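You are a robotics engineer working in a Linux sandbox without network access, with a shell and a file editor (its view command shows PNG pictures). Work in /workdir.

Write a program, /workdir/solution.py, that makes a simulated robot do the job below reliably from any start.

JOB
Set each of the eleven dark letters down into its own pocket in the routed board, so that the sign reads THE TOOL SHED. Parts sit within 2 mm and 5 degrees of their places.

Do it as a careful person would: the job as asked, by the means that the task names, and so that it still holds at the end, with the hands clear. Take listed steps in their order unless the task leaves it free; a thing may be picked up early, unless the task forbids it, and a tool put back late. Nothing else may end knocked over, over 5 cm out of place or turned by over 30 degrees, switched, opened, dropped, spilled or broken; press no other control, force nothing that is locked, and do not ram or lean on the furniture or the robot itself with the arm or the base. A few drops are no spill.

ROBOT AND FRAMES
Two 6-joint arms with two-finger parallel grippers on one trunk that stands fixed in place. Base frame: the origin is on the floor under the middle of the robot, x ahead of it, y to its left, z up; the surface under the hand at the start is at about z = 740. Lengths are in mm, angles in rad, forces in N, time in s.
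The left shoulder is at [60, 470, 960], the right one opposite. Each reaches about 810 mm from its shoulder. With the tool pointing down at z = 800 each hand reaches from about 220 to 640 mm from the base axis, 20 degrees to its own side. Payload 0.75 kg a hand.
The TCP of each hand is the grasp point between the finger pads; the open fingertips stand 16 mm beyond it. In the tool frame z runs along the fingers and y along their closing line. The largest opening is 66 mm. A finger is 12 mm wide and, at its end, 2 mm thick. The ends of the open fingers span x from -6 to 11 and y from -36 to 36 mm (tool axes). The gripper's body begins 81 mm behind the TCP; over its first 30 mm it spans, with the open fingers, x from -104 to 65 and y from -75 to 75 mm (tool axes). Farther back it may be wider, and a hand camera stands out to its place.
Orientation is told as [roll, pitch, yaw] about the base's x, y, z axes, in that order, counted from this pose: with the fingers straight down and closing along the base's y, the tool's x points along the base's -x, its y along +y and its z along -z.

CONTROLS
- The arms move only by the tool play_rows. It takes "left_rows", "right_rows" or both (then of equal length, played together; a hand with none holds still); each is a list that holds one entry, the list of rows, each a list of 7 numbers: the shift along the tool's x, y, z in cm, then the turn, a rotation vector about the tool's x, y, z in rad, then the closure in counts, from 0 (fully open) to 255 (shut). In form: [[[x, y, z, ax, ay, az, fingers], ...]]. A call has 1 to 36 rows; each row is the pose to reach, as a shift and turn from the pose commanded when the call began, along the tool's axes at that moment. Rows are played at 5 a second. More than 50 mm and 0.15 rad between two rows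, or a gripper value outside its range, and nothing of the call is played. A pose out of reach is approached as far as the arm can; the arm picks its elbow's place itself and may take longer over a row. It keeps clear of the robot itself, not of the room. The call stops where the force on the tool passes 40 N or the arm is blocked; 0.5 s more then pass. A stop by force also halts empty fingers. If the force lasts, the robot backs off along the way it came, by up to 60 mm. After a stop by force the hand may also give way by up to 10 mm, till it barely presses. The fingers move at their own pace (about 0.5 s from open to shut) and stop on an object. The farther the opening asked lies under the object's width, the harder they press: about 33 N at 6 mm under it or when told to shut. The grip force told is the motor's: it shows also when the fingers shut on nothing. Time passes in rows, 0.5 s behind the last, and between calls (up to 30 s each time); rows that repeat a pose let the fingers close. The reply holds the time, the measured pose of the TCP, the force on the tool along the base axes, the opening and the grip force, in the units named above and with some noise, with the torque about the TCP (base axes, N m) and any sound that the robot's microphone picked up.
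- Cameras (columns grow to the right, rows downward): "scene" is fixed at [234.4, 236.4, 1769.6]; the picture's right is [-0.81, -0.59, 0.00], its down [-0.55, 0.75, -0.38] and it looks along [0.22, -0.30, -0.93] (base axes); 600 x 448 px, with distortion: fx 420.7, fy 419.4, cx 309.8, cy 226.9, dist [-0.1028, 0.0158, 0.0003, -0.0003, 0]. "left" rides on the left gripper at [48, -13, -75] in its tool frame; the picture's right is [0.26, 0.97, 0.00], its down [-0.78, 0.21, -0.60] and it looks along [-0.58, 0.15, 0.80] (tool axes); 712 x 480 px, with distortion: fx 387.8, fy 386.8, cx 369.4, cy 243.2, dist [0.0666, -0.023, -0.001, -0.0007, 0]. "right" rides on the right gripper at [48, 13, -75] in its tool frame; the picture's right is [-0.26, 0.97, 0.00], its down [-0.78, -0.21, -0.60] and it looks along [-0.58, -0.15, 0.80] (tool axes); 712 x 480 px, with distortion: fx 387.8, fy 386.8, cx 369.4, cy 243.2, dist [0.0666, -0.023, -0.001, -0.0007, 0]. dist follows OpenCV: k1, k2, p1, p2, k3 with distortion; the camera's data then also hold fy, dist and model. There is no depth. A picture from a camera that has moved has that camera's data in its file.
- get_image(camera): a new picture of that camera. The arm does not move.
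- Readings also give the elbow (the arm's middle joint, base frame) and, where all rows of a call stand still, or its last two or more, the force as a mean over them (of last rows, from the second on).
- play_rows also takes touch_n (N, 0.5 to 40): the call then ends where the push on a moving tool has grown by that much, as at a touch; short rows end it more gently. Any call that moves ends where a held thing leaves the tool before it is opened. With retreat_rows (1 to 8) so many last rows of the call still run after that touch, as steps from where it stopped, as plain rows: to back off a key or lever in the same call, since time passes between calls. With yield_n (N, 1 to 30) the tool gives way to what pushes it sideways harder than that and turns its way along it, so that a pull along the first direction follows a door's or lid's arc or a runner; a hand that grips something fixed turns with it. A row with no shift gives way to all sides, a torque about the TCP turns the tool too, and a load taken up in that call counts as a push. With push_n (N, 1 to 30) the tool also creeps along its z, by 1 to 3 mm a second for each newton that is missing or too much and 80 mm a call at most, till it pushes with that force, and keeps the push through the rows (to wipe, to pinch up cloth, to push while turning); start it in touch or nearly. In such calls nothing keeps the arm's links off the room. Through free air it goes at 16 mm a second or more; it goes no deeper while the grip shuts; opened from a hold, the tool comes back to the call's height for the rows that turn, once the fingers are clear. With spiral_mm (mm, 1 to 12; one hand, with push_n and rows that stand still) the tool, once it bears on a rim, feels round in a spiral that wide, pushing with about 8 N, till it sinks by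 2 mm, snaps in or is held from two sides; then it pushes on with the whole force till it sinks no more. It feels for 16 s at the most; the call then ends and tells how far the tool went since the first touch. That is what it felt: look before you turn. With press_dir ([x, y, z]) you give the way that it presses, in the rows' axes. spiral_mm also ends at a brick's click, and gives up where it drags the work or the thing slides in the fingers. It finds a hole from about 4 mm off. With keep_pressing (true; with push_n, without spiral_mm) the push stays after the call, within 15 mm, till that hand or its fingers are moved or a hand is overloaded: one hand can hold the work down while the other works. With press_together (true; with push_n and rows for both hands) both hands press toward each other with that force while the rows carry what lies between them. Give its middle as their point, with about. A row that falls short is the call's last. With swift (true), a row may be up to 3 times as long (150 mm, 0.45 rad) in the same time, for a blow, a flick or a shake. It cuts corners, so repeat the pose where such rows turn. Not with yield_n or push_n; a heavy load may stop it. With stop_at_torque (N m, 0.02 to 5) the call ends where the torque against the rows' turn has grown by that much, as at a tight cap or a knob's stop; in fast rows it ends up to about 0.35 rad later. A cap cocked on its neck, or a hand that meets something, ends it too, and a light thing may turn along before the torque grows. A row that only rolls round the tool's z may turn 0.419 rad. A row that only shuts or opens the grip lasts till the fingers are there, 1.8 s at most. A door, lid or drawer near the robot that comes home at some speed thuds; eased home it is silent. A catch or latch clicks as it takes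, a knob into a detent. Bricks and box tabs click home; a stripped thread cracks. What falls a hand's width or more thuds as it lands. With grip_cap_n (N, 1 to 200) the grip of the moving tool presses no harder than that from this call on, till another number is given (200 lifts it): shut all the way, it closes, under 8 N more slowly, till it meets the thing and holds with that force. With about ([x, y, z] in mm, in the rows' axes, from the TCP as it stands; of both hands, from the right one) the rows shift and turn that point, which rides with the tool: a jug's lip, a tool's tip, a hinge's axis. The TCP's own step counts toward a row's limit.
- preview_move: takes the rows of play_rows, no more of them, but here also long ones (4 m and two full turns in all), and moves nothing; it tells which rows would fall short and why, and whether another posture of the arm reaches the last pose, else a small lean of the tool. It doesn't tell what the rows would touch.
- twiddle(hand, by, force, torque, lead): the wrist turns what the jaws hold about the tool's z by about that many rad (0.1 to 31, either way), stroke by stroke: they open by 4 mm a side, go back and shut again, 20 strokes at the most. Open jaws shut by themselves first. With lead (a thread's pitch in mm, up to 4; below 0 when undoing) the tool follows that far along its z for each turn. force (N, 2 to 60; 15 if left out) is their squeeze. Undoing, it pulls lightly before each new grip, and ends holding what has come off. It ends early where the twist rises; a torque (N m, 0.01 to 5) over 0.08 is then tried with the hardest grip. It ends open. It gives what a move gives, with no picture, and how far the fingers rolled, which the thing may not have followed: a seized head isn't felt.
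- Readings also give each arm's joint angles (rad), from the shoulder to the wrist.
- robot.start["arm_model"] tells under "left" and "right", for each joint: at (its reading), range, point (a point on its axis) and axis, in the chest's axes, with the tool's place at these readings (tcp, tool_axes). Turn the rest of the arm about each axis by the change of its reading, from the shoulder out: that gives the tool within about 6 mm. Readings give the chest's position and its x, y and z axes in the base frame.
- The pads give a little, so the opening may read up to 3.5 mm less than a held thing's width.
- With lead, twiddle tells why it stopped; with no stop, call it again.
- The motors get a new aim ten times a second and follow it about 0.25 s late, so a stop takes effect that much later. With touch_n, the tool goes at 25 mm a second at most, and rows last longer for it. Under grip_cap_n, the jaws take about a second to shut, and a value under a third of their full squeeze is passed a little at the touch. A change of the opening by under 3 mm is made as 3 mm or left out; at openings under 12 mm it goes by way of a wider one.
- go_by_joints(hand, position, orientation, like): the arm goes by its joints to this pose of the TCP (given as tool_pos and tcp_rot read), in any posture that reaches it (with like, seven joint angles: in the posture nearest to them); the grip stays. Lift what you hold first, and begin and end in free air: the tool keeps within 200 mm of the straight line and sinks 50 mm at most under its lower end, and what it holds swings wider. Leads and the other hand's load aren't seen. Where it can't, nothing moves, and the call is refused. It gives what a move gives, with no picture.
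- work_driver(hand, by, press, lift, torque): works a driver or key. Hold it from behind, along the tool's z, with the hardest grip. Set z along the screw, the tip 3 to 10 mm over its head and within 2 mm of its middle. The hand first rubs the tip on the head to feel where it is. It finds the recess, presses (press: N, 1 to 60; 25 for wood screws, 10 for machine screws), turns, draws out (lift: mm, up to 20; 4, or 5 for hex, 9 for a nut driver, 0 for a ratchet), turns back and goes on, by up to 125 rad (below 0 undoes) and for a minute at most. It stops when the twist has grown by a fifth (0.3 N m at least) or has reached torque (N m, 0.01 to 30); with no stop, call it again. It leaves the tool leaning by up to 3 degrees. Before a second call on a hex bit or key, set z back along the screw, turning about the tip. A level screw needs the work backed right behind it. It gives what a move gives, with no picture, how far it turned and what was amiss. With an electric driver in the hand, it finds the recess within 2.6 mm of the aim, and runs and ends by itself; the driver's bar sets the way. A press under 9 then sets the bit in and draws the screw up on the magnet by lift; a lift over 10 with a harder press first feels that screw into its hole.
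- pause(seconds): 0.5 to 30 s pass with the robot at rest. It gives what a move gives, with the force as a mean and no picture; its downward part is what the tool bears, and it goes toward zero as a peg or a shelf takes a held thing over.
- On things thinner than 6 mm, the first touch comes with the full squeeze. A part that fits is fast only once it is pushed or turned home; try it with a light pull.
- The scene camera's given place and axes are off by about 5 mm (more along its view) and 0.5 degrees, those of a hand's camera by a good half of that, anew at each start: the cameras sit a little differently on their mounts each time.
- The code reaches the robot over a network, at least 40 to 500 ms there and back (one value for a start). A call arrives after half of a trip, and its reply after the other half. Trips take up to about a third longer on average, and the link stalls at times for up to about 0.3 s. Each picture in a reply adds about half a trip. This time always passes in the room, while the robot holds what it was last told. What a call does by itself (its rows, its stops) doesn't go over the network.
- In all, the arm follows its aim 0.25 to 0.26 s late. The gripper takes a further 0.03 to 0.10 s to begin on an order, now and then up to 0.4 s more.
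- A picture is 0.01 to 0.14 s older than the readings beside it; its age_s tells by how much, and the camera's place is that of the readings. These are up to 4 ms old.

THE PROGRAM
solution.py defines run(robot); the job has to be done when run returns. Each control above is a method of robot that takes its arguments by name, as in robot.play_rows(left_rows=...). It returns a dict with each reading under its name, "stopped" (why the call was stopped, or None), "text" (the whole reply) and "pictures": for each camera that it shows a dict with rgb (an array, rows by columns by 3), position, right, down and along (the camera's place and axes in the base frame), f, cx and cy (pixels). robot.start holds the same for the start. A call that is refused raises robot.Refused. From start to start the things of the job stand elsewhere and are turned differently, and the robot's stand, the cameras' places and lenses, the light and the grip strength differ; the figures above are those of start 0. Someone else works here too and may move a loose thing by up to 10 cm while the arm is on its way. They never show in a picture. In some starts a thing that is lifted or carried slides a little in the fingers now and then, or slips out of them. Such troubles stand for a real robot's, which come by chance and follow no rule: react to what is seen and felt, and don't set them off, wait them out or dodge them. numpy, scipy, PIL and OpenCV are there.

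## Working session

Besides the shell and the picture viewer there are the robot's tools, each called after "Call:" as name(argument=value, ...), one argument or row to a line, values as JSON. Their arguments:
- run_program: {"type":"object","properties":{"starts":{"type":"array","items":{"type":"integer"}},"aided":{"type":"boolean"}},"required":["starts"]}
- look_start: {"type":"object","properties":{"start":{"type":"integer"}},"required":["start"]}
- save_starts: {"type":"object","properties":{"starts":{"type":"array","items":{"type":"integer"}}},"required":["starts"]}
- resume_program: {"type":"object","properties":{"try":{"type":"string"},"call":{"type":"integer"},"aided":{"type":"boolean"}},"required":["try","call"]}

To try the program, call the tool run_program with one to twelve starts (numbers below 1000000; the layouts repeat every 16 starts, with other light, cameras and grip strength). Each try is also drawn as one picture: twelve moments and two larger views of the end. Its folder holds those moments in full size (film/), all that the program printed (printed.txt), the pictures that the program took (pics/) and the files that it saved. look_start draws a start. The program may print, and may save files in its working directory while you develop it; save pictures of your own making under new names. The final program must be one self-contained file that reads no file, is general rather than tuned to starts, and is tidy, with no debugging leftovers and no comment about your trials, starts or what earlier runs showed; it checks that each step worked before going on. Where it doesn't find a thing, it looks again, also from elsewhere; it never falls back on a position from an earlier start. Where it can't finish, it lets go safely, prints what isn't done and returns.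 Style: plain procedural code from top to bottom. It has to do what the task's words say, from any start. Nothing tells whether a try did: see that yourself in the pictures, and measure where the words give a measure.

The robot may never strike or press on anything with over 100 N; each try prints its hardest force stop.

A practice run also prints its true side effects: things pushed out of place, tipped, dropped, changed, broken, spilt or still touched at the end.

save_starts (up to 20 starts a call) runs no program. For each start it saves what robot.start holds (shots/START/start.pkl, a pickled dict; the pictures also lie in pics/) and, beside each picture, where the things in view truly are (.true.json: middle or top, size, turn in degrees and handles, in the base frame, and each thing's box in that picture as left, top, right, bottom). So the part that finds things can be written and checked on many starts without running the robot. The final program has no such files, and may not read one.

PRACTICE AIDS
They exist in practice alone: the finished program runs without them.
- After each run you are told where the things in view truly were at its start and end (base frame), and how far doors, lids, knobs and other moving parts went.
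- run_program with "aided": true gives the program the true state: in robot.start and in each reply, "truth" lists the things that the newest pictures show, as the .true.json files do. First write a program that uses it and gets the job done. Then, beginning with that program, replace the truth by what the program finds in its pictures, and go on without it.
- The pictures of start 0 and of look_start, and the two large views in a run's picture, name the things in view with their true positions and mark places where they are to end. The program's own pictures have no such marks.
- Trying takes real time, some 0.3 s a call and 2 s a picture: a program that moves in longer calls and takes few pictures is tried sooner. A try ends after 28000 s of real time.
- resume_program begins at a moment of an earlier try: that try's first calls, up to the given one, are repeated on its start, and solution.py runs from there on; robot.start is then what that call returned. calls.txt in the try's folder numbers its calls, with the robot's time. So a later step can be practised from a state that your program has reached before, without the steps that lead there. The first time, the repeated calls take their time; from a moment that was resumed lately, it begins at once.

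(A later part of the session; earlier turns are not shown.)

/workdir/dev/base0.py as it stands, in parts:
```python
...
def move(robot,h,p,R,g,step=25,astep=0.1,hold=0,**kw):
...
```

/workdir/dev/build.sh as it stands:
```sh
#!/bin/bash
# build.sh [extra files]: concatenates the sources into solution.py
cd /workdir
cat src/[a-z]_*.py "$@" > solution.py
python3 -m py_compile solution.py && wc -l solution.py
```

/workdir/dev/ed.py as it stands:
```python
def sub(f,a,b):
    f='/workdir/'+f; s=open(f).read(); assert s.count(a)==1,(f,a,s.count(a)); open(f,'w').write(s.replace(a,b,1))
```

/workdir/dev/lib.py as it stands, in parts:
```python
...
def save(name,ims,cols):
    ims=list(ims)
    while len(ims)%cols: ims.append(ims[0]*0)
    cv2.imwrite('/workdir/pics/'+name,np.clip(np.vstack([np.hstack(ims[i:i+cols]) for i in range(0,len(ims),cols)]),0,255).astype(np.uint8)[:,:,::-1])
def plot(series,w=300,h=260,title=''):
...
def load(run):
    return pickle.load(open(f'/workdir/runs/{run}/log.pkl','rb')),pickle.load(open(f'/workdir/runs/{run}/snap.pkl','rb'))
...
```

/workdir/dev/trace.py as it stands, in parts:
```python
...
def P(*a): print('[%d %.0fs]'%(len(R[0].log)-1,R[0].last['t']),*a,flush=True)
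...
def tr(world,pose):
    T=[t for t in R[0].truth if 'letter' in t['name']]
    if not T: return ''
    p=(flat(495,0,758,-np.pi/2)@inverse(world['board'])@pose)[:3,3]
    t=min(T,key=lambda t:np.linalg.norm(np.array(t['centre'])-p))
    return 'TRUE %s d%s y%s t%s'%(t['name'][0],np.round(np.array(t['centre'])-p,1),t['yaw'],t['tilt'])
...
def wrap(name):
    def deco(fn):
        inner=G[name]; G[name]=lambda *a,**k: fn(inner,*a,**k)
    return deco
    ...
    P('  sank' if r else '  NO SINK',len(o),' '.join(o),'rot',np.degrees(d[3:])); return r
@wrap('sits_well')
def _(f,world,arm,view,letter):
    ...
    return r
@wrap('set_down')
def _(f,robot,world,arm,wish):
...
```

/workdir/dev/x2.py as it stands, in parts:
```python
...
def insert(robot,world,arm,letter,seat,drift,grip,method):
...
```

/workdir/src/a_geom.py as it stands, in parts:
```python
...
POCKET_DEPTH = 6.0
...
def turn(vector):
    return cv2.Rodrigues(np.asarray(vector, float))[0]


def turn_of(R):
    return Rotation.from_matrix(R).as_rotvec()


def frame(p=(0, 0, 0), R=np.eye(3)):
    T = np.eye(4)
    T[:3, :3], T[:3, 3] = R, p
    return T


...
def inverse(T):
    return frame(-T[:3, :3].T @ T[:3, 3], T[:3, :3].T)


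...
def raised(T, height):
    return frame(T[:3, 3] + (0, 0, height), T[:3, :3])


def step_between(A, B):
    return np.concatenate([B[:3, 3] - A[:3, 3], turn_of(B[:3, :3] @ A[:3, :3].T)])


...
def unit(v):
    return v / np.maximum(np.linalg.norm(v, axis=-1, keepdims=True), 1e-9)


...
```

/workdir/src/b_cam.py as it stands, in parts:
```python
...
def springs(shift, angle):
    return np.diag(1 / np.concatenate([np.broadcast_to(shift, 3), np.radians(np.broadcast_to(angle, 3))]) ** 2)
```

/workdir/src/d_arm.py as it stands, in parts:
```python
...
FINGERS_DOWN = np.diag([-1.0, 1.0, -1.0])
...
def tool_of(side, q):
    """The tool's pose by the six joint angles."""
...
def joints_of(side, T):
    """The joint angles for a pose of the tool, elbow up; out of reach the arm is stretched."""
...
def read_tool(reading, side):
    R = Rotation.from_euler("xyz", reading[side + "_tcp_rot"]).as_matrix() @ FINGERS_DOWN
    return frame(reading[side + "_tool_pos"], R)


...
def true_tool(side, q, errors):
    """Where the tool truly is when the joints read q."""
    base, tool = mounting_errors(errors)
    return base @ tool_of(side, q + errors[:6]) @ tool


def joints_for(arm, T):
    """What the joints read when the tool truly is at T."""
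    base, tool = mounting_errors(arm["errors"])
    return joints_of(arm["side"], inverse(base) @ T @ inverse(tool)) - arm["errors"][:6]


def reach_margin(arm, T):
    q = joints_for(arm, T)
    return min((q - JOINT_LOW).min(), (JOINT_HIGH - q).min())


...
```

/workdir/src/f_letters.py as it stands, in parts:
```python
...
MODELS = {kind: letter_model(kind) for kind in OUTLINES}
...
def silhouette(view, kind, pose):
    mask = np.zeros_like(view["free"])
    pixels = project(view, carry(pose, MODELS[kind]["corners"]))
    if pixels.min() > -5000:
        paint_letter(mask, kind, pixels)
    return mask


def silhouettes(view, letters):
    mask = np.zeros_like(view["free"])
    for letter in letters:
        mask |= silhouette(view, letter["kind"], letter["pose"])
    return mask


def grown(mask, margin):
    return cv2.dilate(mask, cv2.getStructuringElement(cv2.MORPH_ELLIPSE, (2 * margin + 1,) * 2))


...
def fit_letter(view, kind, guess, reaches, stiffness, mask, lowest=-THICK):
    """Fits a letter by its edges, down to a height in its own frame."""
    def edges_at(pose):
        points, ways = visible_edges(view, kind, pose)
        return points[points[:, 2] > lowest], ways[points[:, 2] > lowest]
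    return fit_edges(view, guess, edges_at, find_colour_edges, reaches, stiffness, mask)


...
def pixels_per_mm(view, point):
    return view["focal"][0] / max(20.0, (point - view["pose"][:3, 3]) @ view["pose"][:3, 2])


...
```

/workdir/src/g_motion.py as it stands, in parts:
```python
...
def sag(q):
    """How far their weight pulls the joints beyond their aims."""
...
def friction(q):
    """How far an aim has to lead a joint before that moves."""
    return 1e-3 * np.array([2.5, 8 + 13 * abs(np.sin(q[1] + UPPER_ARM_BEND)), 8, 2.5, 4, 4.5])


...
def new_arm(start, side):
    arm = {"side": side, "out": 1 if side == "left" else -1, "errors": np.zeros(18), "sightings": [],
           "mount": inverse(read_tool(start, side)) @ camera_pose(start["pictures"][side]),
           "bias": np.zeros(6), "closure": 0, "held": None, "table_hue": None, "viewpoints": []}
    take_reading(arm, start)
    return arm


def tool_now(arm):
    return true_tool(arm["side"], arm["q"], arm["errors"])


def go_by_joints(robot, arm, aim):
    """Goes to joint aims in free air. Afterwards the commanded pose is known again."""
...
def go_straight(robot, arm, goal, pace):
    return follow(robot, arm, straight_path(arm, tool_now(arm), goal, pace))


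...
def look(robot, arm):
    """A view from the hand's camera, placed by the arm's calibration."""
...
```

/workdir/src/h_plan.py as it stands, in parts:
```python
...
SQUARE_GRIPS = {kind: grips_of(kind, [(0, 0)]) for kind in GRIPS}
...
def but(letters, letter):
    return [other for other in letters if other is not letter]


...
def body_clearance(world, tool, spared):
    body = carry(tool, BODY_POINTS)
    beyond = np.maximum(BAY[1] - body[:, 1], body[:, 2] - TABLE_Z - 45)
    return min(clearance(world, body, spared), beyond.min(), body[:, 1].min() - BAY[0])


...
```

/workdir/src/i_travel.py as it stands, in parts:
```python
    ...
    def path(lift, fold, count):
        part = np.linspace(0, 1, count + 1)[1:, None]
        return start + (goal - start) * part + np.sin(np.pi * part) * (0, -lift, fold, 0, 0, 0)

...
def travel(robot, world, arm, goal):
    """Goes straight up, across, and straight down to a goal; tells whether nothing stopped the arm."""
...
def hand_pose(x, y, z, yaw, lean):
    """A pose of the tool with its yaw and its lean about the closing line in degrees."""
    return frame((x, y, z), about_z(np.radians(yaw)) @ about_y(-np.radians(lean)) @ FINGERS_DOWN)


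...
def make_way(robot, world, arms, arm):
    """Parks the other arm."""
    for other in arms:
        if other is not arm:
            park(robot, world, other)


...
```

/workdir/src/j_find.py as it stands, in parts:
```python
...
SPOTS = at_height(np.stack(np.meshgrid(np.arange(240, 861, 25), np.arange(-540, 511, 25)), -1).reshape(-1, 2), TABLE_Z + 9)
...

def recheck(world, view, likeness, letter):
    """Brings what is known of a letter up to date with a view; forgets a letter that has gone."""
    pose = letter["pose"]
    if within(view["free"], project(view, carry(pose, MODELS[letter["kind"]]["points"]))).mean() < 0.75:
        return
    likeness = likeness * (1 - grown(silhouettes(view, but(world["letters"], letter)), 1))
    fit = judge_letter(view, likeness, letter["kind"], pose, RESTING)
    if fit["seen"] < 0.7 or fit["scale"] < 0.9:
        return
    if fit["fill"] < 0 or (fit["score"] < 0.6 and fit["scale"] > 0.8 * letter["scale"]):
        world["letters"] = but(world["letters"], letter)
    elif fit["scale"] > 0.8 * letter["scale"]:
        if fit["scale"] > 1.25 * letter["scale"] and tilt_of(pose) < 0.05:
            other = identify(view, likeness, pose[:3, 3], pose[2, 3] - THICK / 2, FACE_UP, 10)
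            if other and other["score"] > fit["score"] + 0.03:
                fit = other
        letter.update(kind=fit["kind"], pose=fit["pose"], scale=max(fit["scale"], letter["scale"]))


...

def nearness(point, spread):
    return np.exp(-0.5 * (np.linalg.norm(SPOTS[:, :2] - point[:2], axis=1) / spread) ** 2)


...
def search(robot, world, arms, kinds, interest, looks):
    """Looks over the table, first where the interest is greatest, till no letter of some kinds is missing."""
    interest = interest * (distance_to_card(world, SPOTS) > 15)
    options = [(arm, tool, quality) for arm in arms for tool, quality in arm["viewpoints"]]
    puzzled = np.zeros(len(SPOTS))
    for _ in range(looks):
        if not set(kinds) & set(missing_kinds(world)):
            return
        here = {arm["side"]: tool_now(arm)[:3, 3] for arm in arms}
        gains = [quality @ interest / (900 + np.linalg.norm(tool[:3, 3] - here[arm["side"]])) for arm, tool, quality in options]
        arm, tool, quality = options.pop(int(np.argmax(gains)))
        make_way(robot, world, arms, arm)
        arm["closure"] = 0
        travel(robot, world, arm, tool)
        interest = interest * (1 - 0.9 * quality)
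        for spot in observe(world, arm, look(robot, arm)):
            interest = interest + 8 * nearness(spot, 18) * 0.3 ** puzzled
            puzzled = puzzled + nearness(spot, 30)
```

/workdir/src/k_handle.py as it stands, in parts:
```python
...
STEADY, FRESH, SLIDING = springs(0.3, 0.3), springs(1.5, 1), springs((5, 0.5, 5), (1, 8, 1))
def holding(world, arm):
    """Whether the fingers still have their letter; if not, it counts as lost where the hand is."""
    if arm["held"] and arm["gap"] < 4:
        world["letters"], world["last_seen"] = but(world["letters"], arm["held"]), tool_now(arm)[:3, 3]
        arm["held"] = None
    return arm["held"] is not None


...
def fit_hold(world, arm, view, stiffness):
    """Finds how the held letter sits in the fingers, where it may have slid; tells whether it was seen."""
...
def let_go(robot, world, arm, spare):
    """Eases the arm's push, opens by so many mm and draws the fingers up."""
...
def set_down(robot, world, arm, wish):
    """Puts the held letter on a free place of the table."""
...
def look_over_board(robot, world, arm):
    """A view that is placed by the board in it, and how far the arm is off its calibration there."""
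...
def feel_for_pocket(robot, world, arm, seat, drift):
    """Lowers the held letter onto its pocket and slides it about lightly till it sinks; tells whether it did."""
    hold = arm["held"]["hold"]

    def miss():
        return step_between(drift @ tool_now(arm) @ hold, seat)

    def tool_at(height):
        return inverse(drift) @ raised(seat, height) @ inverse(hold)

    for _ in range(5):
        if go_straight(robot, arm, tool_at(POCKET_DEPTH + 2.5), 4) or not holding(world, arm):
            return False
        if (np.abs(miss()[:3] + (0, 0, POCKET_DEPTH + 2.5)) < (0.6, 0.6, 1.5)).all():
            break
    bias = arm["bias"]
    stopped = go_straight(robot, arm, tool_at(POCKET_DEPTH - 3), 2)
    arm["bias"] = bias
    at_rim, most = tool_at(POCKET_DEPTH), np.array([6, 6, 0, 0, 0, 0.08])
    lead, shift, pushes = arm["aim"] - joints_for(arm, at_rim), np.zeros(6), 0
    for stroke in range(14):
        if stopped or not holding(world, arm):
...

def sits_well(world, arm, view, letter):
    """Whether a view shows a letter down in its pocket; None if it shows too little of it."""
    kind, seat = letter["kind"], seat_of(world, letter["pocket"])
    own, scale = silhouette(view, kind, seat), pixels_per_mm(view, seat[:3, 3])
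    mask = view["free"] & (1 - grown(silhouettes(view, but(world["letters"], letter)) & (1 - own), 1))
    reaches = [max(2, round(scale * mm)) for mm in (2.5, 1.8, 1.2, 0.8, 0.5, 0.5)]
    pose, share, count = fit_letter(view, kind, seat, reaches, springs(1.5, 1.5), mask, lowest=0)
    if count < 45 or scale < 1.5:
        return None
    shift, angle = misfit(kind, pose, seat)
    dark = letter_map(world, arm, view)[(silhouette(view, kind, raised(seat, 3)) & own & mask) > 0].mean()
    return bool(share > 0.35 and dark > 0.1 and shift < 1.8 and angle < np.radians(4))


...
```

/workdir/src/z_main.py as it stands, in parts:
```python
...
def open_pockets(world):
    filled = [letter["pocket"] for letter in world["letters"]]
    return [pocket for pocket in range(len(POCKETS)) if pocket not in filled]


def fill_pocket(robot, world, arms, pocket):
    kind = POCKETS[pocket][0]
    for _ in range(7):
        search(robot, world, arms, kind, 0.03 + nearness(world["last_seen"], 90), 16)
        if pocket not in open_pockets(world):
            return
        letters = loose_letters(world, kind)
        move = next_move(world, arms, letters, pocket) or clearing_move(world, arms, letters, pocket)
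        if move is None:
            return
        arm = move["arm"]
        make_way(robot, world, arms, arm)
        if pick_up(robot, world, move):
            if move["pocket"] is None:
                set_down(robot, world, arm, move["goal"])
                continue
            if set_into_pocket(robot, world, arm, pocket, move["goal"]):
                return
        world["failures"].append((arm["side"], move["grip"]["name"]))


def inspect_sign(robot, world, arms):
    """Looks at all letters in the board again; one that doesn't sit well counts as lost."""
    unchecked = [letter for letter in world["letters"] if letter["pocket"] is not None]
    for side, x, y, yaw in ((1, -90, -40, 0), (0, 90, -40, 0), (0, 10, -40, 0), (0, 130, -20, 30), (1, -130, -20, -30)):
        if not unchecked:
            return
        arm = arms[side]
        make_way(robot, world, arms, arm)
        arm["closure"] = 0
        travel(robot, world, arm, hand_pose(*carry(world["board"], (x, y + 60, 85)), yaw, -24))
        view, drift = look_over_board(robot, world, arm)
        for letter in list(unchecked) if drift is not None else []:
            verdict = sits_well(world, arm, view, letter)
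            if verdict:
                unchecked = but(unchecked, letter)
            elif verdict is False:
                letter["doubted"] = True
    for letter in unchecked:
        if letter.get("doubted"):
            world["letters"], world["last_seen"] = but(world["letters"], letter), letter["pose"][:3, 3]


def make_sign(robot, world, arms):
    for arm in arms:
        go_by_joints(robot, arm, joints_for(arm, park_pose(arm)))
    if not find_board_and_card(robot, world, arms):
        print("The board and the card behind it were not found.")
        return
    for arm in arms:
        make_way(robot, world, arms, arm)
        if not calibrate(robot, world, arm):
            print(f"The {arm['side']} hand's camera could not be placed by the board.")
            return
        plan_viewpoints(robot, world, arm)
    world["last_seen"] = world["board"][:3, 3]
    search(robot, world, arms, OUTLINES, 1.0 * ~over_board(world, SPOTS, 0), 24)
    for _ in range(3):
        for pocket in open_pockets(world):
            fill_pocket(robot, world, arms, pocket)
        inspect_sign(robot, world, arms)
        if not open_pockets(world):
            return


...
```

```bash
cd /workdir && python3 - <<'EOF'
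import sys,re; sys.path.insert(0,'dev')
from ed import sub
s=open('src/k_handle.py').read()
i=s.index('def sits_well')
s=s[:i]+'''def seat_share(world, view, letter):
    """How much of a letter's top a view shows where it is when down in its pocket; None if too little is in sight."""
    kind, seat = letter["kind"], letter["pose"]
    scale = pixels_per_mm(view, seat[:3, 3])
    neighbours = silhouettes(view, but(world["letters"], letter)) & (1 - silhouette(view, kind, seat))
    _, share, count = fit_letter(view, kind, seat, [max(2, round(scale * mm)) for mm in (1, 0.6, 0.5)],
                                 springs((0.3, 0.3, 0.15), (0.15, 0.15, 0.6)), view["free"] & (1 - grown(neighbours, 1)), 8)
    return share if scale > 1.2 and count > 0.6 * np.sum(MODELS[kind]["points"][:, 2] > 8) else None


def slant_of(camera, letter):
    return np.arccos(unit(camera[:3, 3] - letter["pose"][:3, 3])[2])


def inspect(robot, world, arms, letters):
    """Looks from aslant whether letters are down in their pockets; one that three views deny counts as lost."""
    options, letters, denials = viewpoints(arms), list(letters), []

    def gain(arm, tool, quality):
        shown = sum(quality[nearness(letter["pose"][:3, 3], 50).argmax()]
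                    * np.clip(slant_of(tool @ arm["mount"], letter) / 0.15 - 2.4, 0, 1) for letter in letters)
        return shown / effort(arm, tool)

    while letters and options:
        arm, tool, _ = max(options, key=lambda option: gain(*option))
        options = [option for option in options if np.linalg.norm(option[1][:3, 3] - tool[:3, 3]) > 70]
        visit(robot, world, arms, arm, tool)
        view, drift = look_over_board(robot, world, arm)
        for letter in letters if drift is not None else []:
            share = seat_share(world, view, letter) if slant_of(view["pose"], letter) > 0.33 else None
            if share is not None and share > 0.62:
                letters = but(letters, letter)
            elif share is not None:
                denials.append(letter["pocket"])
            if denials.count(letter["pocket"]) == 3:
                letters = but(letters, letter)
                forget(world, letter)


def set_into_pocket(robot, world, arms, move):
    """Sets the held letter into a pocket and checks it there; else puts it back on the table."""
    arm, seat = move["arm"], move["goal"]
    letter = arm["held"]
    seen = fit_hold(world, arm, look(robot, arm), FRESH)
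    for _ in range(3):
        tool = seat @ inverse(letter["hold"])
        if not seen or reach_margin(arm, tool) < 0 or body_clearance(world, tool, letter) < 4:
            break
        travel(robot, world, arm, raised(tool, POCKET_DEPTH + 18))
        if not holding(world, arm):
            return
        view, drift = look_over_board(robot, world, arm)
        seen = fit_hold(world, arm, view, STEADY)
        if seen and drift is not None and feel_for_pocket(robot, world, arm, seat, drift):
            let_go(robot, world, arm, 7)
            letter.update(pose=seat, pocket=move["pocket"])
            if (seat_share(world, look_over_board(robot, world, arm)[0], letter) or 0) < 0.55:
                inspect(robot, world, arms, [letter])
            return
        if not holding(world, arm):
            return
    set_down(robot, world, arm, letter["pose"])
'''
open('src/k_handle.py','w').write(s)
sub('src/k_handle.py','''        world["letters"], world["last_seen"] = but(world["letters"], arm["held"]), tool_now(arm)[:3, 3]
        arm["held"] = None
''','''        arm["held"]["pose"] = tool_now(arm)
        forget(world, arm["held"])
        arm["held"] = None
''')
sub('src/k_handle.py','''        world["letters"] = but(world["letters"], letter)
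        return False
''','''        forget(world, letter)
        return False
''')
sub('src/k_handle.py','''    for _ in range(5):
        if go_straight(robot, arm, tool_at(POCKET_DEPTH + 2.5), 4) or not holding(world, arm):
            return False
''','''    for attempt in range(5):
        if go_straight(robot, arm, tool_at(POCKET_DEPTH + 2.5), 4) or not holding(world, arm):
            return False
        if attempt and -miss()[2] > POCKET_DEPTH + 8:
            return False
''')
sub('src/j_find.py','''def recheck(world''','''def forget(world, letter):
    world["letters"], world["last_seen"] = but(world["letters"], letter), letter["pose"][:3, 3]


def recheck(world''')
sub('src/j_find.py','''        world["letters"] = but(world["letters"], letter)
    elif''','''        forget(world, letter)
    elif''')
sub('src/j_find.py','''    options = [(arm, tool, quality) for arm in arms for tool, quality in arm["viewpoints"]]
    puzzled = np.zeros(len(SPOTS))
''','''    options, puzzled = viewpoints(arms), np.zeros(len(SPOTS))
''')
sub('src/j_find.py','''        here = {arm["side"]: tool_now(arm)[:3, 3] for arm in arms}
        gains = [quality @ interest / (900 + np.linalg.norm(tool[:3, 3] - here[arm["side"]])) for arm, tool, quality in options]
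        arm, tool, quality = options.pop(int(np.argmax(gains)))
        make_way(robot, world, arms, arm)
        arm["closure"] = 0
        travel(robot, world, arm, tool)
''','''        gains = [quality @ interest / effort(arm, tool) for arm, tool, quality in options]
        arm, tool, quality = options.pop(int(np.argmax(gains)))
        visit(robot, world, arms, arm, tool)
''')
sub('src/j_find.py','''def nearness(point, spread):''','''def viewpoints(arms):
    return [(arm, tool, quality) for arm in arms for tool, quality in arm["viewpoints"]]


def effort(arm, tool):
    return 900 + np.linalg.norm(tool[:3, 3] - tool_now(arm)[:3, 3])


def visit(robot, world, arms, arm, tool):
    make_way(robot, world, arms, arm)
    arm["closure"] = 0
    travel(robot, world, arm, tool)


def nearness(point, spread):''')
s=open('src/z_main.py').read()
i=s.index('def inspect_sign'); j=s.index('def make_sign')
s=s[:i]+s[j:]
open('src/z_main.py','w').write(s)
sub('src/z_main.py','''        inspect_sign(robot, world, arms)
''','''        inspect(robot, world, arms, [letter for letter in world["letters"] if letter["pocket"] is not None])
''')
sub('src/z_main.py','''            if set_into_pocket(robot, world, arm, pocket, move["goal"]):
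                return
''','''            set_into_pocket(robot, world, arms, move)
            if pocket not in open_pockets(world):
                return
''')
sub('src/z_main.py','''        search(robot, world, arms, kind, 0.03 + nearness(world["last_seen"], 90), 16)
        if pocket not in open_pockets(world):
            return
''','''        search(robot, world, arms, kind, 0.03 + nearness(world["last_seen"], 90), 16)
''')
s=open('dev/trace.py').read()
i=s.index("@wrap('sits_well')"); j=s.index("@wrap('set_down')")
s=s[:i]+'''@wrap('seat_share')
def _(f,world,view,letter):
    r=f(world,view,letter); seat=letter['pose']
    if r is not None and (r<0.65 or not INSP) or (r is None and not INSP): P('  sits' if r and r>0.55 else '  SITS?',letter['kind'],r and '%.2f'%r,'slant %.0f'%np.degrees(slant_of(view['pose'],letter)),tr(world,seat))
    return r
INSP=[]
@wrap('inspect')
def _(f,robot,world,arms,letters):
    INSP.append(1); n=len(world['letters']); P('== inspect',len(letters)); f(robot,world,arms,letters); INSP.pop(); P('  inspected, lost',n-len(world['letters']))
'''+s[j:]
open('dev/trace.py','w').write(s)
EOF
cd dev && cat > r6.py <<'EOF'
from lib import *
L,S=load('014_start3')
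arm=[a for t,i,(w,a) in S if a['side']=='left' and i<230][-1]
aim=None
for i in list(range(222,237))+list(range(272,286)):
    n,kw,r=L[i]
    if n!='play_rows': print(i,n); continue
    q=joints_of('left',read_tool(r,'left')); T=true_tool('left',q,arm['errors']); rows=np.array(list(kw.values())[0][0])
    print(i,len(rows),rows[-1][:3]*10,'T',T[:3,3],'q',np.round(q*1000).astype(int),r['left_ft_force'],r['left_finger_gap'])
EOF
python3 r6.py; grep -n "^\[2[2-3][0-9] \|^\[2[78][0-9] " ../runs/014_start3/printed.txt | cut -c1-220
```

```text
222 13 [ -9.4  268.1  144.69] T [ 289.47  330.82 1009.28] q [-525 -242 2004  -15 1425 -506] [6.9, -5.0, 1.3] 66.1
223 get_image
224 13 [  77.76 -267.14 -125.31] T [ 289.27  330.82 1009.28] q [-525 -243 2005  -15 1425 -507] [6.3, -3.4, 0.6] 66.1
225 10 [-194.4    31.89   56.73] T [479.83 359.9  946.56] q [-121  610 1126 -311 1835 -637] [-17.1, 1.7, -2.3] 66.1
226 get_image
227 36 [ 193.87 -220.67  301.92] T [306.26   5.   790.34] q [-1183   762  1363   394   973  1721] [-0.2, 0.0, 4.4] 52.1
228 get_image
229 4 [-6.83 -0.53 27.05] T [308.93   4.84 771.55] q [-1177   795  1371   408   921  1705] [-1.2, 5.5, 9.7] 52.1
230 2 [-2.17  4.49  0.02] T [309.02   3.94 771.27] q [-1178   797  1368   407   920  1708] [-1.7, 8.3, 9.3] 52.1
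231 2 [-1.85 -0.38  2.88] T [309.02   3.74 771.27] q [-1178   798  1367   407   921  1708] [-1.0, 6.9, 9.2] 52.1
232 2 [-2.55 -1.64  3.45] T [308.99   3.63 771.19] q [-1178   796  1371   408   915  1709] [-0.1, 5.0, 7.3] 52.1
233 2 [ 0.85  2.9  -1.43] T [309.09   3.53 771.19] q [-1178   797  1370   408   915  1709] [-2.9, 12.0, 8.4] 52.1
234 2 [-0.56  0.37 -0.23] T [309.31   3.23 770.87] q [-1178   800  1365   408   920  1712] [-1.8, 11.1, 7.6] 52.1
235 4 [ 21.91   4.08 -52.45] T [308.15   4.52 798.89] q [-1181   749  1355   392   990  1740] [1.1, 1.2, -7.0] 52.1
236 20 [ 12.4  -60.83 -65.39] T [299.65  59.85 882.43] q [-1079   908   792   137  1943   342] [-7.1, 14.1, -0.9] 66.1
272 11 [ 172.89 -150.82  -49.04] T [ 292.26  329.3  1013.76] q [-525 -232 1979  -14 1443 -516] [8.6, -4.4, 3.2] 66.1
273 10 [-193.11   18.93   74.02] T [ 291.86  329.29 1013.66] q [-526 -234 1981  -14 1443 -517] [7.9, -3.3, 2.2] 66.1
274 get_image
275 10 [ 171.57 -116.52    5.75] T [ 291.46  329.3  1013.56] q [-526 -235 1983  -16 1442 -514] [7.3, -3.0, 1.5] 66.1
276 20 [ -51.42 -315.43  222.01] T [333.57  11.76 798.83] q [-926  660 1551 -434  654  951] [1.9, -0.6, 3.9] 66.1
277 get_image
278 5 [ 5.72  4.14 24.92] T [334.59  10.77 770.2 ] q [-928  721 1551 -467  592  987] [-4.3, 7.4, 4.9] 66.1
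279 1 [ 1.08 -1.56  0.65] T [333.67  10.14 769.38] q [-930  724 1548 -464  595  979] [-6.8, 11.1, 3.0] 66.1
280 1 [ 1.13  2.63 -0.89] T [333.67  10.22 769.29] q [-930  724 1547 -460  597  980] [-5.5, 5.2, 3.5] 66.1
281 1 [-0.06  0.38 -0.21] T [334.22  10.03 769.72] q [-926  725 1546 -477  598  997] [-7.3, 7.7, 2.7] 66.1
282 1 [-1.4  -1.18  0.58] T [334.03  10.04 769.7 ] q [-926  725 1546 -478  600  997] [-6.8, 8.4, 3.1] 66.1
283 1 [-0.25  0.37  0.11] T [335.39  10.37 769.58] q [-927  726 1544 -465  597  980] [-5.0, 7.0, 4.2] 66.1
284 4 [-25.07   2.89 -47.04] T [334.93  11.46 798.35] q [-926  666 1539 -417  665  920] [-0.2, 1.8, -6.0] 66.1
285 23 [-31.4   22.4  -58.88] T [360.32  -1.11 884.23] q [ -816   958   694  -506  1639 -1310] [-12.3, 13.6, -0.8] 66.1
72:[220 371s]   observe left (300.3 299.3 948.0 y-150 t152.4) 0.0s  puzzles []
73:[223 376s]   observe right (300.0 -59.1 880.2 y180 t152.0) 0.0s  puzzles []
74:[226 382s]   observe left (479.8 359.9 946.6 y-150 t152.1) 0.2s  puzzles [[515, 549]]
75:[226 382s] == pocket 2 E 1 ('left', '(333.6 4.3 748.2 y-89 t0.1)', ((0, -18.5), 270), 32, 'lean 20', 'cost 2.9', 'direct') 0.1s
76:[228 391s]   observe left (306.3 5.0 790.3 y1 t160.0) 0.2s  puzzles []
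77:[235 399s]   PICK FAILED gap 52.1 grip 0.1
78:[237 403s]   observe left (299.7 59.8 882.4 y100 t152.1) 0.0s  puzzles []
79:[239 407s]   observe left (301.0 -0.8 882.9 y-179 t151.9) 0.0s  puzzles []
92:[271 471s]   observe left (478.6 361.1 880.8 y140 t151.7) 0.2s  puzzles [[458, 549]]
93:[274 477s]   observe right (479.3 -299.7 945.3 y150 t151.9) 0.1s  puzzles []
94:[274 477s] == pocket 2 E 1 ('left', '(333.2 4.5 747.7 y-89 t0.1)', ((-2, 0), 0), 46, 'lean 24', 'cost 3.3', 'direct') 0.1s
95:[277 484s]   observe left (333.6 11.8 798.8 y91 t155.7) 0.1s  puzzles []
96:[284 491s]   PICK FAILED gap 66.1 grip 0.0
97:[286 497s]   observe left (360.3 -1.1 884.2 y-150 t151.3) 0.2s  puzzles [[512, 57]]
98:[288 499s]   observe left (359.7 0.2 882.6 y180 t167.7) 0.3s  puzzles [[527, 60]]
```

```bash
cd /workdir/dev && cat > r6.py <<'EOF'
from lib import *
L,S=load('014_start3')
for i0,i1,name,lean in ((228,236,((0,-18.5),270),20),(277,285,((-2,0),0),24)):
    w,arm=[x for t,i,x in S if i==i0][0]
    l=[l for l in w['letters'] if l['kind']=='E' and l['pocket'] is None][0]
    print([t for t in L[i0][2]['truth'] if 'letter' in t['name'] and t['centre'][0]<400])
    g=min([g for g in SQUARE_GRIPS['E'] if g['name'][1:]==name],key=lambda g:np.linalg.norm(step_between(l['pose']@g['tool'],tool_now(arm))[3:]))
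    goal=l['pose']@g['tool']; qg=joints_for(arm,goal); print('goal',goal[:3,3],np.round(qg*1000),'bias',arm['bias']*1000,'fr',friction(qg)*1000,'sag',sag(qg)*1000,'clear',body_clearance(w,goal,l))
    A=tool_of('left',arm['aim'])
    for i in range(i0+1,i1):
        n,kw,r=L[i]; row=np.array(list(kw.values())[0][0][-1]); A=A@frame(row[:3]*10,turn(row[3:6])); a=joints_of('left',A); q=joints_of('left',read_tool(r,'left'))
        print(i,'miss',np.round((qg-q)*1000),'aim-q+sag',np.round((a-q+sag(q))*1000),step_between(true_tool('left',q,arm['errors']),goal)[:3])
    print(L[i1-2][2]['text'])
EOF
python3 r6.py
```

```text
[{'name': 'e-shaped letter', 'centre': [337.0, 3.0, 749.0], 'size': [32.0, 46.0, 18.0], 'yaw': -89.0, 'tilt': 0, 'foot_top_z': [740.0, 758.0]}]
goal [307.18   3.83 764.25] [-1182.   814.  1362.   412.   921.  1696.] bias [ 0.16 -1.15 -1.4  -0.41 -0.26  0.43] fr [ 2.5  19.01  8.    2.5   4.    4.5 ] sag [ 0.   21.58  5.92 -2.49  0.02  0.  ] clear 64.54110752962265
229 miss [ -5.  19. -10.   4.  -0.  -9.] aim-q+sag [ -1.  34.   4.   2. -12.  -3.] [-1.75 -1.01 -7.3 ]
230 miss [ -5.  17.  -7.   5.   1. -12.] aim-q+sag [ -7.  39.  -5.   2. -13.  -4.] [-1.84 -0.11 -7.01]
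231 miss [ -4.  17.  -6.   5.   0. -12.] aim-q+sag [ -8.  45.  -4.   3. -16.  -7.] [-1.84  0.09 -7.02]
232 miss [ -5.  18.  -9.   3.   6. -13.] aim-q+sag [ -9.  53.  -4.   1. -11.  -8.] [-1.81  0.19 -6.94]
233 miss [ -5.  18.  -9.   4.   6. -13.] aim-q+sag [-10.  54. -12.  -1. -12.  -9.] [-1.91  0.29 -6.94]
234 miss [ -4.  14.  -3.   4.   1. -16.] aim-q+sag [-10.  51.  -7.  -2. -17. -13.] [-2.13  0.59 -6.62]
235 miss [ -1.  65.   6.  20. -69. -44.] aim-q+sag [ -5.  -5.  -4.  -6. -17.   4.] [ -0.97  -0.69 -34.64]
t: 397.2
left_tool_pos: [318.9, 10.2, 769.7]
left_tcp_rot: [-0.033, 0.334, -3.136]
left_ft_force: [-1.8, 11.1, 7.6]
left_wrist_torque: [-0.14, 0.76, -0.25]
left_finger_gap: 52.1
left_grasp_force: 0.0
left_joint angles: [1.178, 0.799, 0.0, 1.367, -0.408, 0.918, -1.714]
left_elbow: [158.1, 232.8, 1125.9]
right_tool_pos: [290.3, -327.9, 1010.3]
right_tcp_rot: [0.044, -0.023, 0.024]
right_ft_force: [2.8, 2.4, -0.2]
right_wrist_torque: [-0.02, 0.11, -0.03]
right_finger_gap: 65.7
right_grasp_force: 0.1
right_joint angles: [0.532, -0.302, 0.0, 2.056, 0.028, 1.349, 0.501]
right_elbow: [32.1, -487.0, 1264.3]
left joints allow a turn about the tool's z of: [1.222, -4.712]
chest position: [0.0, -0.1, 960.2]
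chest axes: [[1.0, 0.0, 0.0], [0.0, 1.0, 0.0], [0.0, 0.0, 1.0]]
[{'name': 'e-shaped letter', 'centre': [337.0, 3.0, 749.0], 'size': [32.0, 46.0, 18.0], 'yaw': -89.0, 'tilt': 0, 'foot_top_z': [740.0, 758.0]}]
goal [333.14  10.69 765.33] [-925.  737. 1538. -480.  610. 1006.] bias [ -4.47  17.63  -1.06  -1.25 -11.67   2.64] fr [ 2.5  18.44  8.    2.5   4.    4.5 ] sag [ 0.   21.09  5.93  1.92  1.25  0.  ] clear 61.36856644506281
278 miss [  3.  16. -13. -13.  19.  19.] aim-q+sag [ -7.  48. -16. -12. -10.  16.] [-1.44 -0.08 -4.87]
279 miss [  5.  13. -10. -17.  15.  27.] aim-q+sag [ -5.  47. -15. -17.  -3.  26.] [-0.53  0.55 -4.05]
280 miss [  5.  12.  -9. -20.  13.  26.] aim-q+sag [  2.  47. -15. -24.  -3.  29.] [-0.52  0.47 -3.96]
281 miss [ 1. 12. -8. -4. 12.  9.] aim-q+sag [ -1.  46. -14. -10.  -4.  14.] [-1.08  0.66 -4.38]
282 miss [ 1. 12. -8. -2. 10.  9.] aim-q+sag [ -6.  46. -14.  -4. -11.   9.] [-0.88  0.65 -4.37]
283 miss [  2.  11.  -6. -15.  13.  26.] aim-q+sag [ -6.  46. -13. -13. -11.  22.] [-2.24  0.32 -4.24]
284 miss [  1.  71.  -1. -63. -55.  86.] aim-q+sag [ -5.  -1.  -9. -13. -11.  17.] [ -1.78  -0.77 -33.02]
t: 490.0
left_tool_pos: [341.1, 11.9, 768.7]
left_tcp_rot: [-0.024, -0.41, -1.55]
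left_ft_force: [-5.0, 7.0, 4.2]
left_wrist_torque: [0.13, 0.3, -0.1]
left_finger_gap: 66.1
left_grasp_force: 0.0
left_joint angles: [0.927, 0.726, 0.0, 1.545, 0.466, 0.597, -0.983]
left_elbow: [206.0, 275.1, 1144.8]
right_tool_pos: [290.7, -327.3, 1009.5]
right_tcp_rot: [0.042, -0.019, 0.023]
right_ft_force: [4.8, 3.9, 1.1]
right_wrist_torque: [0.01, 0.15, -0.04]
right_finger_gap: 65.7
right_grasp_force: 0.1
right_joint angles: [0.534, -0.298, 0.0, 2.054, 0.03, 1.349, 0.504]
right_elbow: [33.1, -486.0, 1264.1]
left joints allow a turn about the tool's z of: [2.094, -4.014]
chest position: [0.0, -0.1, 960.2]
chest axes: [[1.0, 0.0, 0.0], [0.0, 1.0, 0.0], [0.0, 0.0, 1.0]]
```

```bash
cd /workdir/dev && cat > r7.py <<'EOF'
from lib import *
def leads(run):
    L,S=load(run); A={}; O={'left':[],'right':[]}; Q={}
    for i,(n,kw,r) in enumerate(L):
        if n=='go_by_joints': A[kw['hand']]=frame(kw['position'],Rotation.from_euler('xyz',kw['orientation']).as_matrix()@FINGERS_DOWN)
        if n=='play_rows' and 'refused' not in r:
            s='left' if 'left_rows' in kw else 'right'; rows=np.array(kw[s+'_rows'][0])
            path=[joints_of(s,A[s])]+[joints_of(s,A[s]@frame(row[:3]*10,turn(row[3:6]))) for row in rows]
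            A[s]=A[s]@frame(rows[-1,:3]*10,turn(rows[-1,3:6])); q=joints_of(s,read_tool(r,s))
            if r['stopped']: A[s]=read_tool(r,s); continue
            O[s].append((i,q,path[-1],np.array(path),r[s+'_ft_force'],r[s+'_finger_gap'],r[s+'_grasp_force'],Q.get(s,q),r['text'])); Q[s]=q
    return O
if __name__=='__main__':
    ims=[]
    for run in ('014_start3','014_start4'):
        O=leads(run)
        for s in O:
            o=[x for x in O[s] if x[0]<620]; I=[x[0] for x in o]; D=np.array([x[2]-x[1]+sag(x[1]) for x in o])*1000
            for j in (1,2,4): ims.append(plot([(I,np.clip(D[:,j],-60,60)),([0,620],[0,0])],620,240,'%s %s q%d'%(run,s,j)))
            for x in O[s]:
                for l in x[8].split('\n'):
                    if not l.startswith(('t:','left','right','chest')) and l.strip() and x[0]<620: print(run,x[0],l[:200])
    save('r7.png',ims,3)
EOF
python3 r7.py | head -30
```

```text
(no output)
```

View /workdir/pics/r7.png

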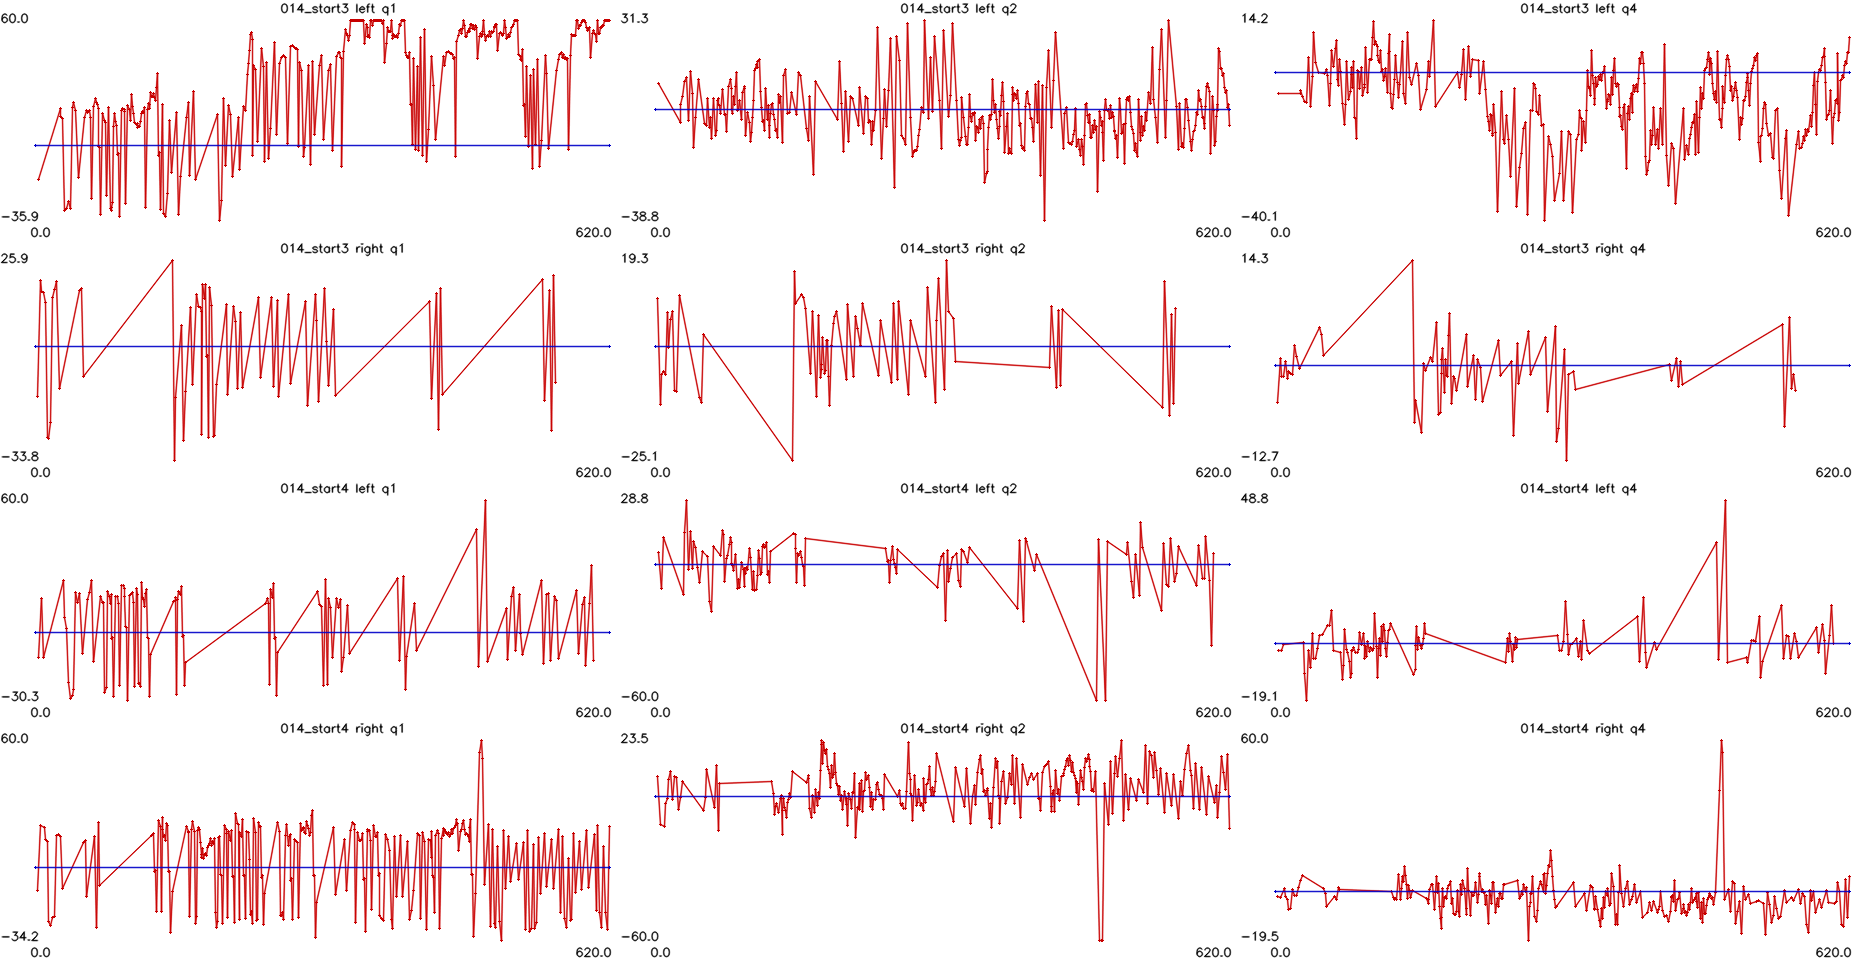

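```bash
cd /workdir/dev && cat > r8.py <<'EOF'
from r7 import *
O=leads('014_start3')['left']; L,S=load('014_start3')
for x in O:
    if 214<=x[0]<=228 or 326<=x[0]<=342:
        i=x[0]; tp=[L[j][2]['t'] for j in range(i) if 't' in L[j][2]][-1]
        print(i,len(x[3])-1,'dt %.1f'%(L[i][2]['t']-tp),'lead',np.round((x[2]-x[1]+sag(x[1]))*1000),'q',x[1],'maxstep',np.abs(np.diff(x[3],axis=0)).max(0))
x=[x for x in O if x[0]==227][0]; print(np.round(x[3],2)); print(x[8])
EOF
python3 r8.py
```

```text
219 9 dt 2.4 lead [ 5. 13. -6. -5.  3. -0.] q [-0.36  0.08  1.93 -0.39  1.49 -0.76] maxstep [0.03 0.07 0.03 0.06 0.02 0.04]
221 9 dt 2.5 lead [ -4. -12.   8.   2.  -6.   0.] q [-0.52 -0.24  2.   -0.02  1.43 -0.51] maxstep [0.03 0.08 0.02 0.07 0.02 0.05]
225 10 dt 2.6 lead [ 2. 19. -8. -3.  3. -6.] q [-0.12  0.61  1.13 -0.31  1.84 -0.64] maxstep [0.06 0.14 0.14 0.05 0.07 0.02]
227 36 dt 8.2 lead [-2. 17.  4.  2. -5. -1.] q [-1.18  0.76  1.36  0.39  0.97  1.72] maxstep [0.04 0.02 0.02 0.03 0.03 0.09]
327 5 dt 2.2 lead [ -3.  44. -11.   9. -17.  -9.] q [-1.17  0.81  1.36  0.41  0.92 -1.43] maxstep [0.   0.01 0.01 0.01 0.01 0.01]
328 1 dt 0.8 lead [  1.  44. -13.   0. -10.   4.] q [-1.17  0.81  1.36  0.42  0.92 -1.44] maxstep [0. 0. 0. 0. 0. 0.]
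329 1 dt 0.8 lead [ -1.  42. -11.  -1. -12.   2.] q [-1.17  0.81  1.35  0.42  0.93 -1.43] maxstep [0.   0.   0.   0.01 0.01 0.01]
330 2 dt 1.2 lead [ -1.  42. -10.  -0. -13.   2.] q [-1.17  0.81  1.35  0.42  0.93 -1.43] maxstep [0. 0. 0. 0. 0. 0.]
331 6 dt 1.8 lead [ -5. -10.   4.   4. -21.  -6.] q [-1.17  0.72  1.32  0.38  1.05 -1.36] maxstep [0.   0.06 0.01 0.01 0.02 0.01]
333 10 dt 2.7 lead [ -3.  45.  -3.   3. -13.  -4.] q [-0.81  0.97  0.88  0.28  1.11 -0.94] maxstep [0.06 0.08 0.08 0.02 0.03 0.07]
335 6 dt 2.0 lead [-10.  55. -10.   7. -19.  -7.] q [-0.81  0.99  0.89  0.29  1.08 -0.96] maxstep [0.   0.01 0.   0.   0.01 0.01]
336 3 dt 1.2 lead [ -9.  54. -12.   1. -10.  -2.] q [-0.81  0.99  0.88  0.3   1.07 -0.97] maxstep [0.   0.01 0.01 0.   0.   0.  ]
337 3 dt 1.4 lead [ -8.  53. -12.  -9.   1.   2.] q [-0.82  0.99  0.88  0.3   1.07 -0.96] maxstep [0.   0.01 0.   0.   0.   0.  ]
338 3 dt 1.2 lead [ -7.  50.  -6. -10.  -4.  -5.] q [-0.82  1.    0.88  0.3   1.07 -0.96] maxstep [0.   0.01 0.   0.   0.   0.  ]
339 3 dt 1.2 lead [ -7.  53.   5. -12.  -4.  -4.] q [-0.82  0.99  0.88  0.3   1.07 -0.96] maxstep [0.   0.01 0.01 0.   0.   0.  ]
340 7 dt 2.0 lead [ -7.  65.  -3. -12.  -6.  -4.] q [-0.82  0.99  0.89  0.3   1.06 -0.97] maxstep [0.   0.01 0.   0.   0.   0.  ]
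341 3 dt 1.2 lead [ -9.  65.  -4. -10.   6.  -7.] q [-0.81  0.98  0.92  0.3   1.04 -0.97] maxstep [0.   0.01 0.02 0.   0.01 0.01]
342 3 dt 1.1 lead [-10.  64.  -1.  -7.  -1.  -6.] q [-0.82  0.97  0.93  0.3   1.04 -0.98] maxstep [0.   0.02 0.03 0.   0.01 0.01]
[[-0.12  0.61  1.11 -0.32  1.84 -0.64]
 [-0.12  0.61  1.11 -0.32  1.84 -0.64]
 [-0.16  0.61  1.13 -0.29  1.81 -0.56]
 [-0.19  0.61  1.14 -0.27  1.78 -0.48]
 [-0.23  0.62  1.15 -0.24  1.76 -0.4 ]
 [-0.26  0.62  1.16 -0.22  1.73 -0.32]
 [-0.3   0.62  1.16 -0.2   1.7  -0.25]
 [-0.33  0.63  1.17 -0.18  1.68 -0.17]
 [-0.36  0.63  1.18 -0.16  1.65 -0.09]
 [-0.4   0.63  1.18 -0.13  1.63 -0.02]
 [-0.43  0.63  1.19 -0.11  1.6   0.06]
 [-0.47  0.64  1.2  -0.09  1.57  0.14]
 [-0.5   0.64  1.21 -0.07  1.55  0.22]
 [-0.53  0.64  1.21 -0.04  1.52  0.29]
 [-0.57  0.65  1.22 -0.02  1.5   0.37]
 [-0.6   0.65  1.23  0.    1.47  0.45]
 [-0.64  0.65  1.23  0.02  1.44  0.52]
 [-0.67  0.66  1.24  0.05  1.42  0.6 ]
 [-0.71  0.66  1.25  0.07  1.39  0.68]
 [-0.74  0.66  1.26  0.09  1.37  0.76]
 [-0.77  0.67  1.26  0.11  1.34  0.83]
 [-0.81  0.67  1.27  0.14  1.31  0.91]
 [-0.84  0.67  1.28  0.16  1.29  0.99]
 [-0.88  0.68  1.28  0.18  1.26  1.06]
 [-0.91  0.68  1.29  0.2   1.24  1.14]
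 [-0.95  0.68  1.3   0.22  1.21  1.22]
 [-0.98  0.68  1.31  0.25  1.18  1.3 ]
 [-1.01  0.69  1.31  0.27  1.16  1.37]
 [-1.05  0.69  1.32  0.29  1.13  1.45]
 [-1.08  0.69  1.33  0.31  1.11  1.53]
 [-1.12  0.7   1.33  0.34  1.08  1.61]
 [-1.15  0.7   1.34  0.36  1.05  1.68]
 [-1.18  0.7   1.35  0.38  1.03  1.76]
 [-1.18  0.72  1.35  0.39  1.01  1.74]
 [-1.18  0.74  1.36  0.39  0.99  1.73]
 [-1.18  0.76  1.36  0.4   0.97  1.72]
 [-1.18  0.76  1.36  0.4   0.97  1.72]]
t: 390.6
left_tool_pos: [315.6, 11.9, 789.2]
left_tcp_rot: [-0.044, 0.33, -3.128]
left_ft_force: [-0.2, 0.0, 4.4]
left_wrist_torque: [0.27, 0.13, 0.12]
left_finger_gap: 52.1
left_grasp_force: 0.1
left_joint angles: [1.183, 0.763, 0.0, 1.363, -0.396, 0.97, -1.719]
left_elbow: [155.0, 237.9, 1136.1]
right_tool_pos: [290.4, -327.6, 1010.2]
right_tcp_rot: [0.043, -0.021, 0.026]
right_ft_force: [4.1, 3.0, 1.9]
right_wrist_torque: [-0.05, 0.15, 0.01]
right_finger_gap: 65.7
right_grasp_force: 0.0
right_joint angles: [0.534, -0.3, 0.0, 2.054, 0.028, 1.349, 0.501]
right_elbow: [32.1, -486.0, 1263.9]
left joints allow a turn about the tool's z of: [1.222, -4.712]
chest position: [0.0, -0.1, 960.2]
chest axes: [[1.0, 0.0, 0.0], [0.0, 1.0, 0.0], [0.0, 0.0, 1.0]]
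```

```bash
cd /workdir && cat > dev/x4.py <<'EOF'

import pickle
def run(robot):
    arm=new_arm(dict(robot.start,pictures={'left':robot.get_image(camera='left')['pictures']['left']},**{k:v for k,v in robot.pause(seconds=0.5).items() if k.startswith('left')}),'left')
    r=robot.preview_move(left_rows=[[[-0.683,-0.053,2.705,0,0,0,54]]]); print(r['text'])
    go_by_joints(robot,arm,joints_of('left',hand_pose(330,60,900,0,0)))
    A=tool_of('left',arm['aim']); out=[]
    for yaw,lean in ((180,20),(180,0),(180,-20),(0,0),(0,20),(0,-20),(90,0),(-90,0),(90,20),(-90,20)):
        for y in (10,200):
            rows=[]
            for x in range(380,179,-20):
                D=inverse(A)@hand_pose(x,y,766,yaw,lean); rows.append([*(D[:3,3]/10),*turn_of(D[:3,:3]),0])
            try:
                t=robot.preview_move(left_rows=[np.array(rows).tolist()])['text']
            except robot.Refused as e: t='REFUSED '+str(e)
            print(yaw,lean,y,'|',t.replace('\n',' / ')[:420])
EOF
dev/build.sh dev/x4.py
```

```text
1643 solution.py
```

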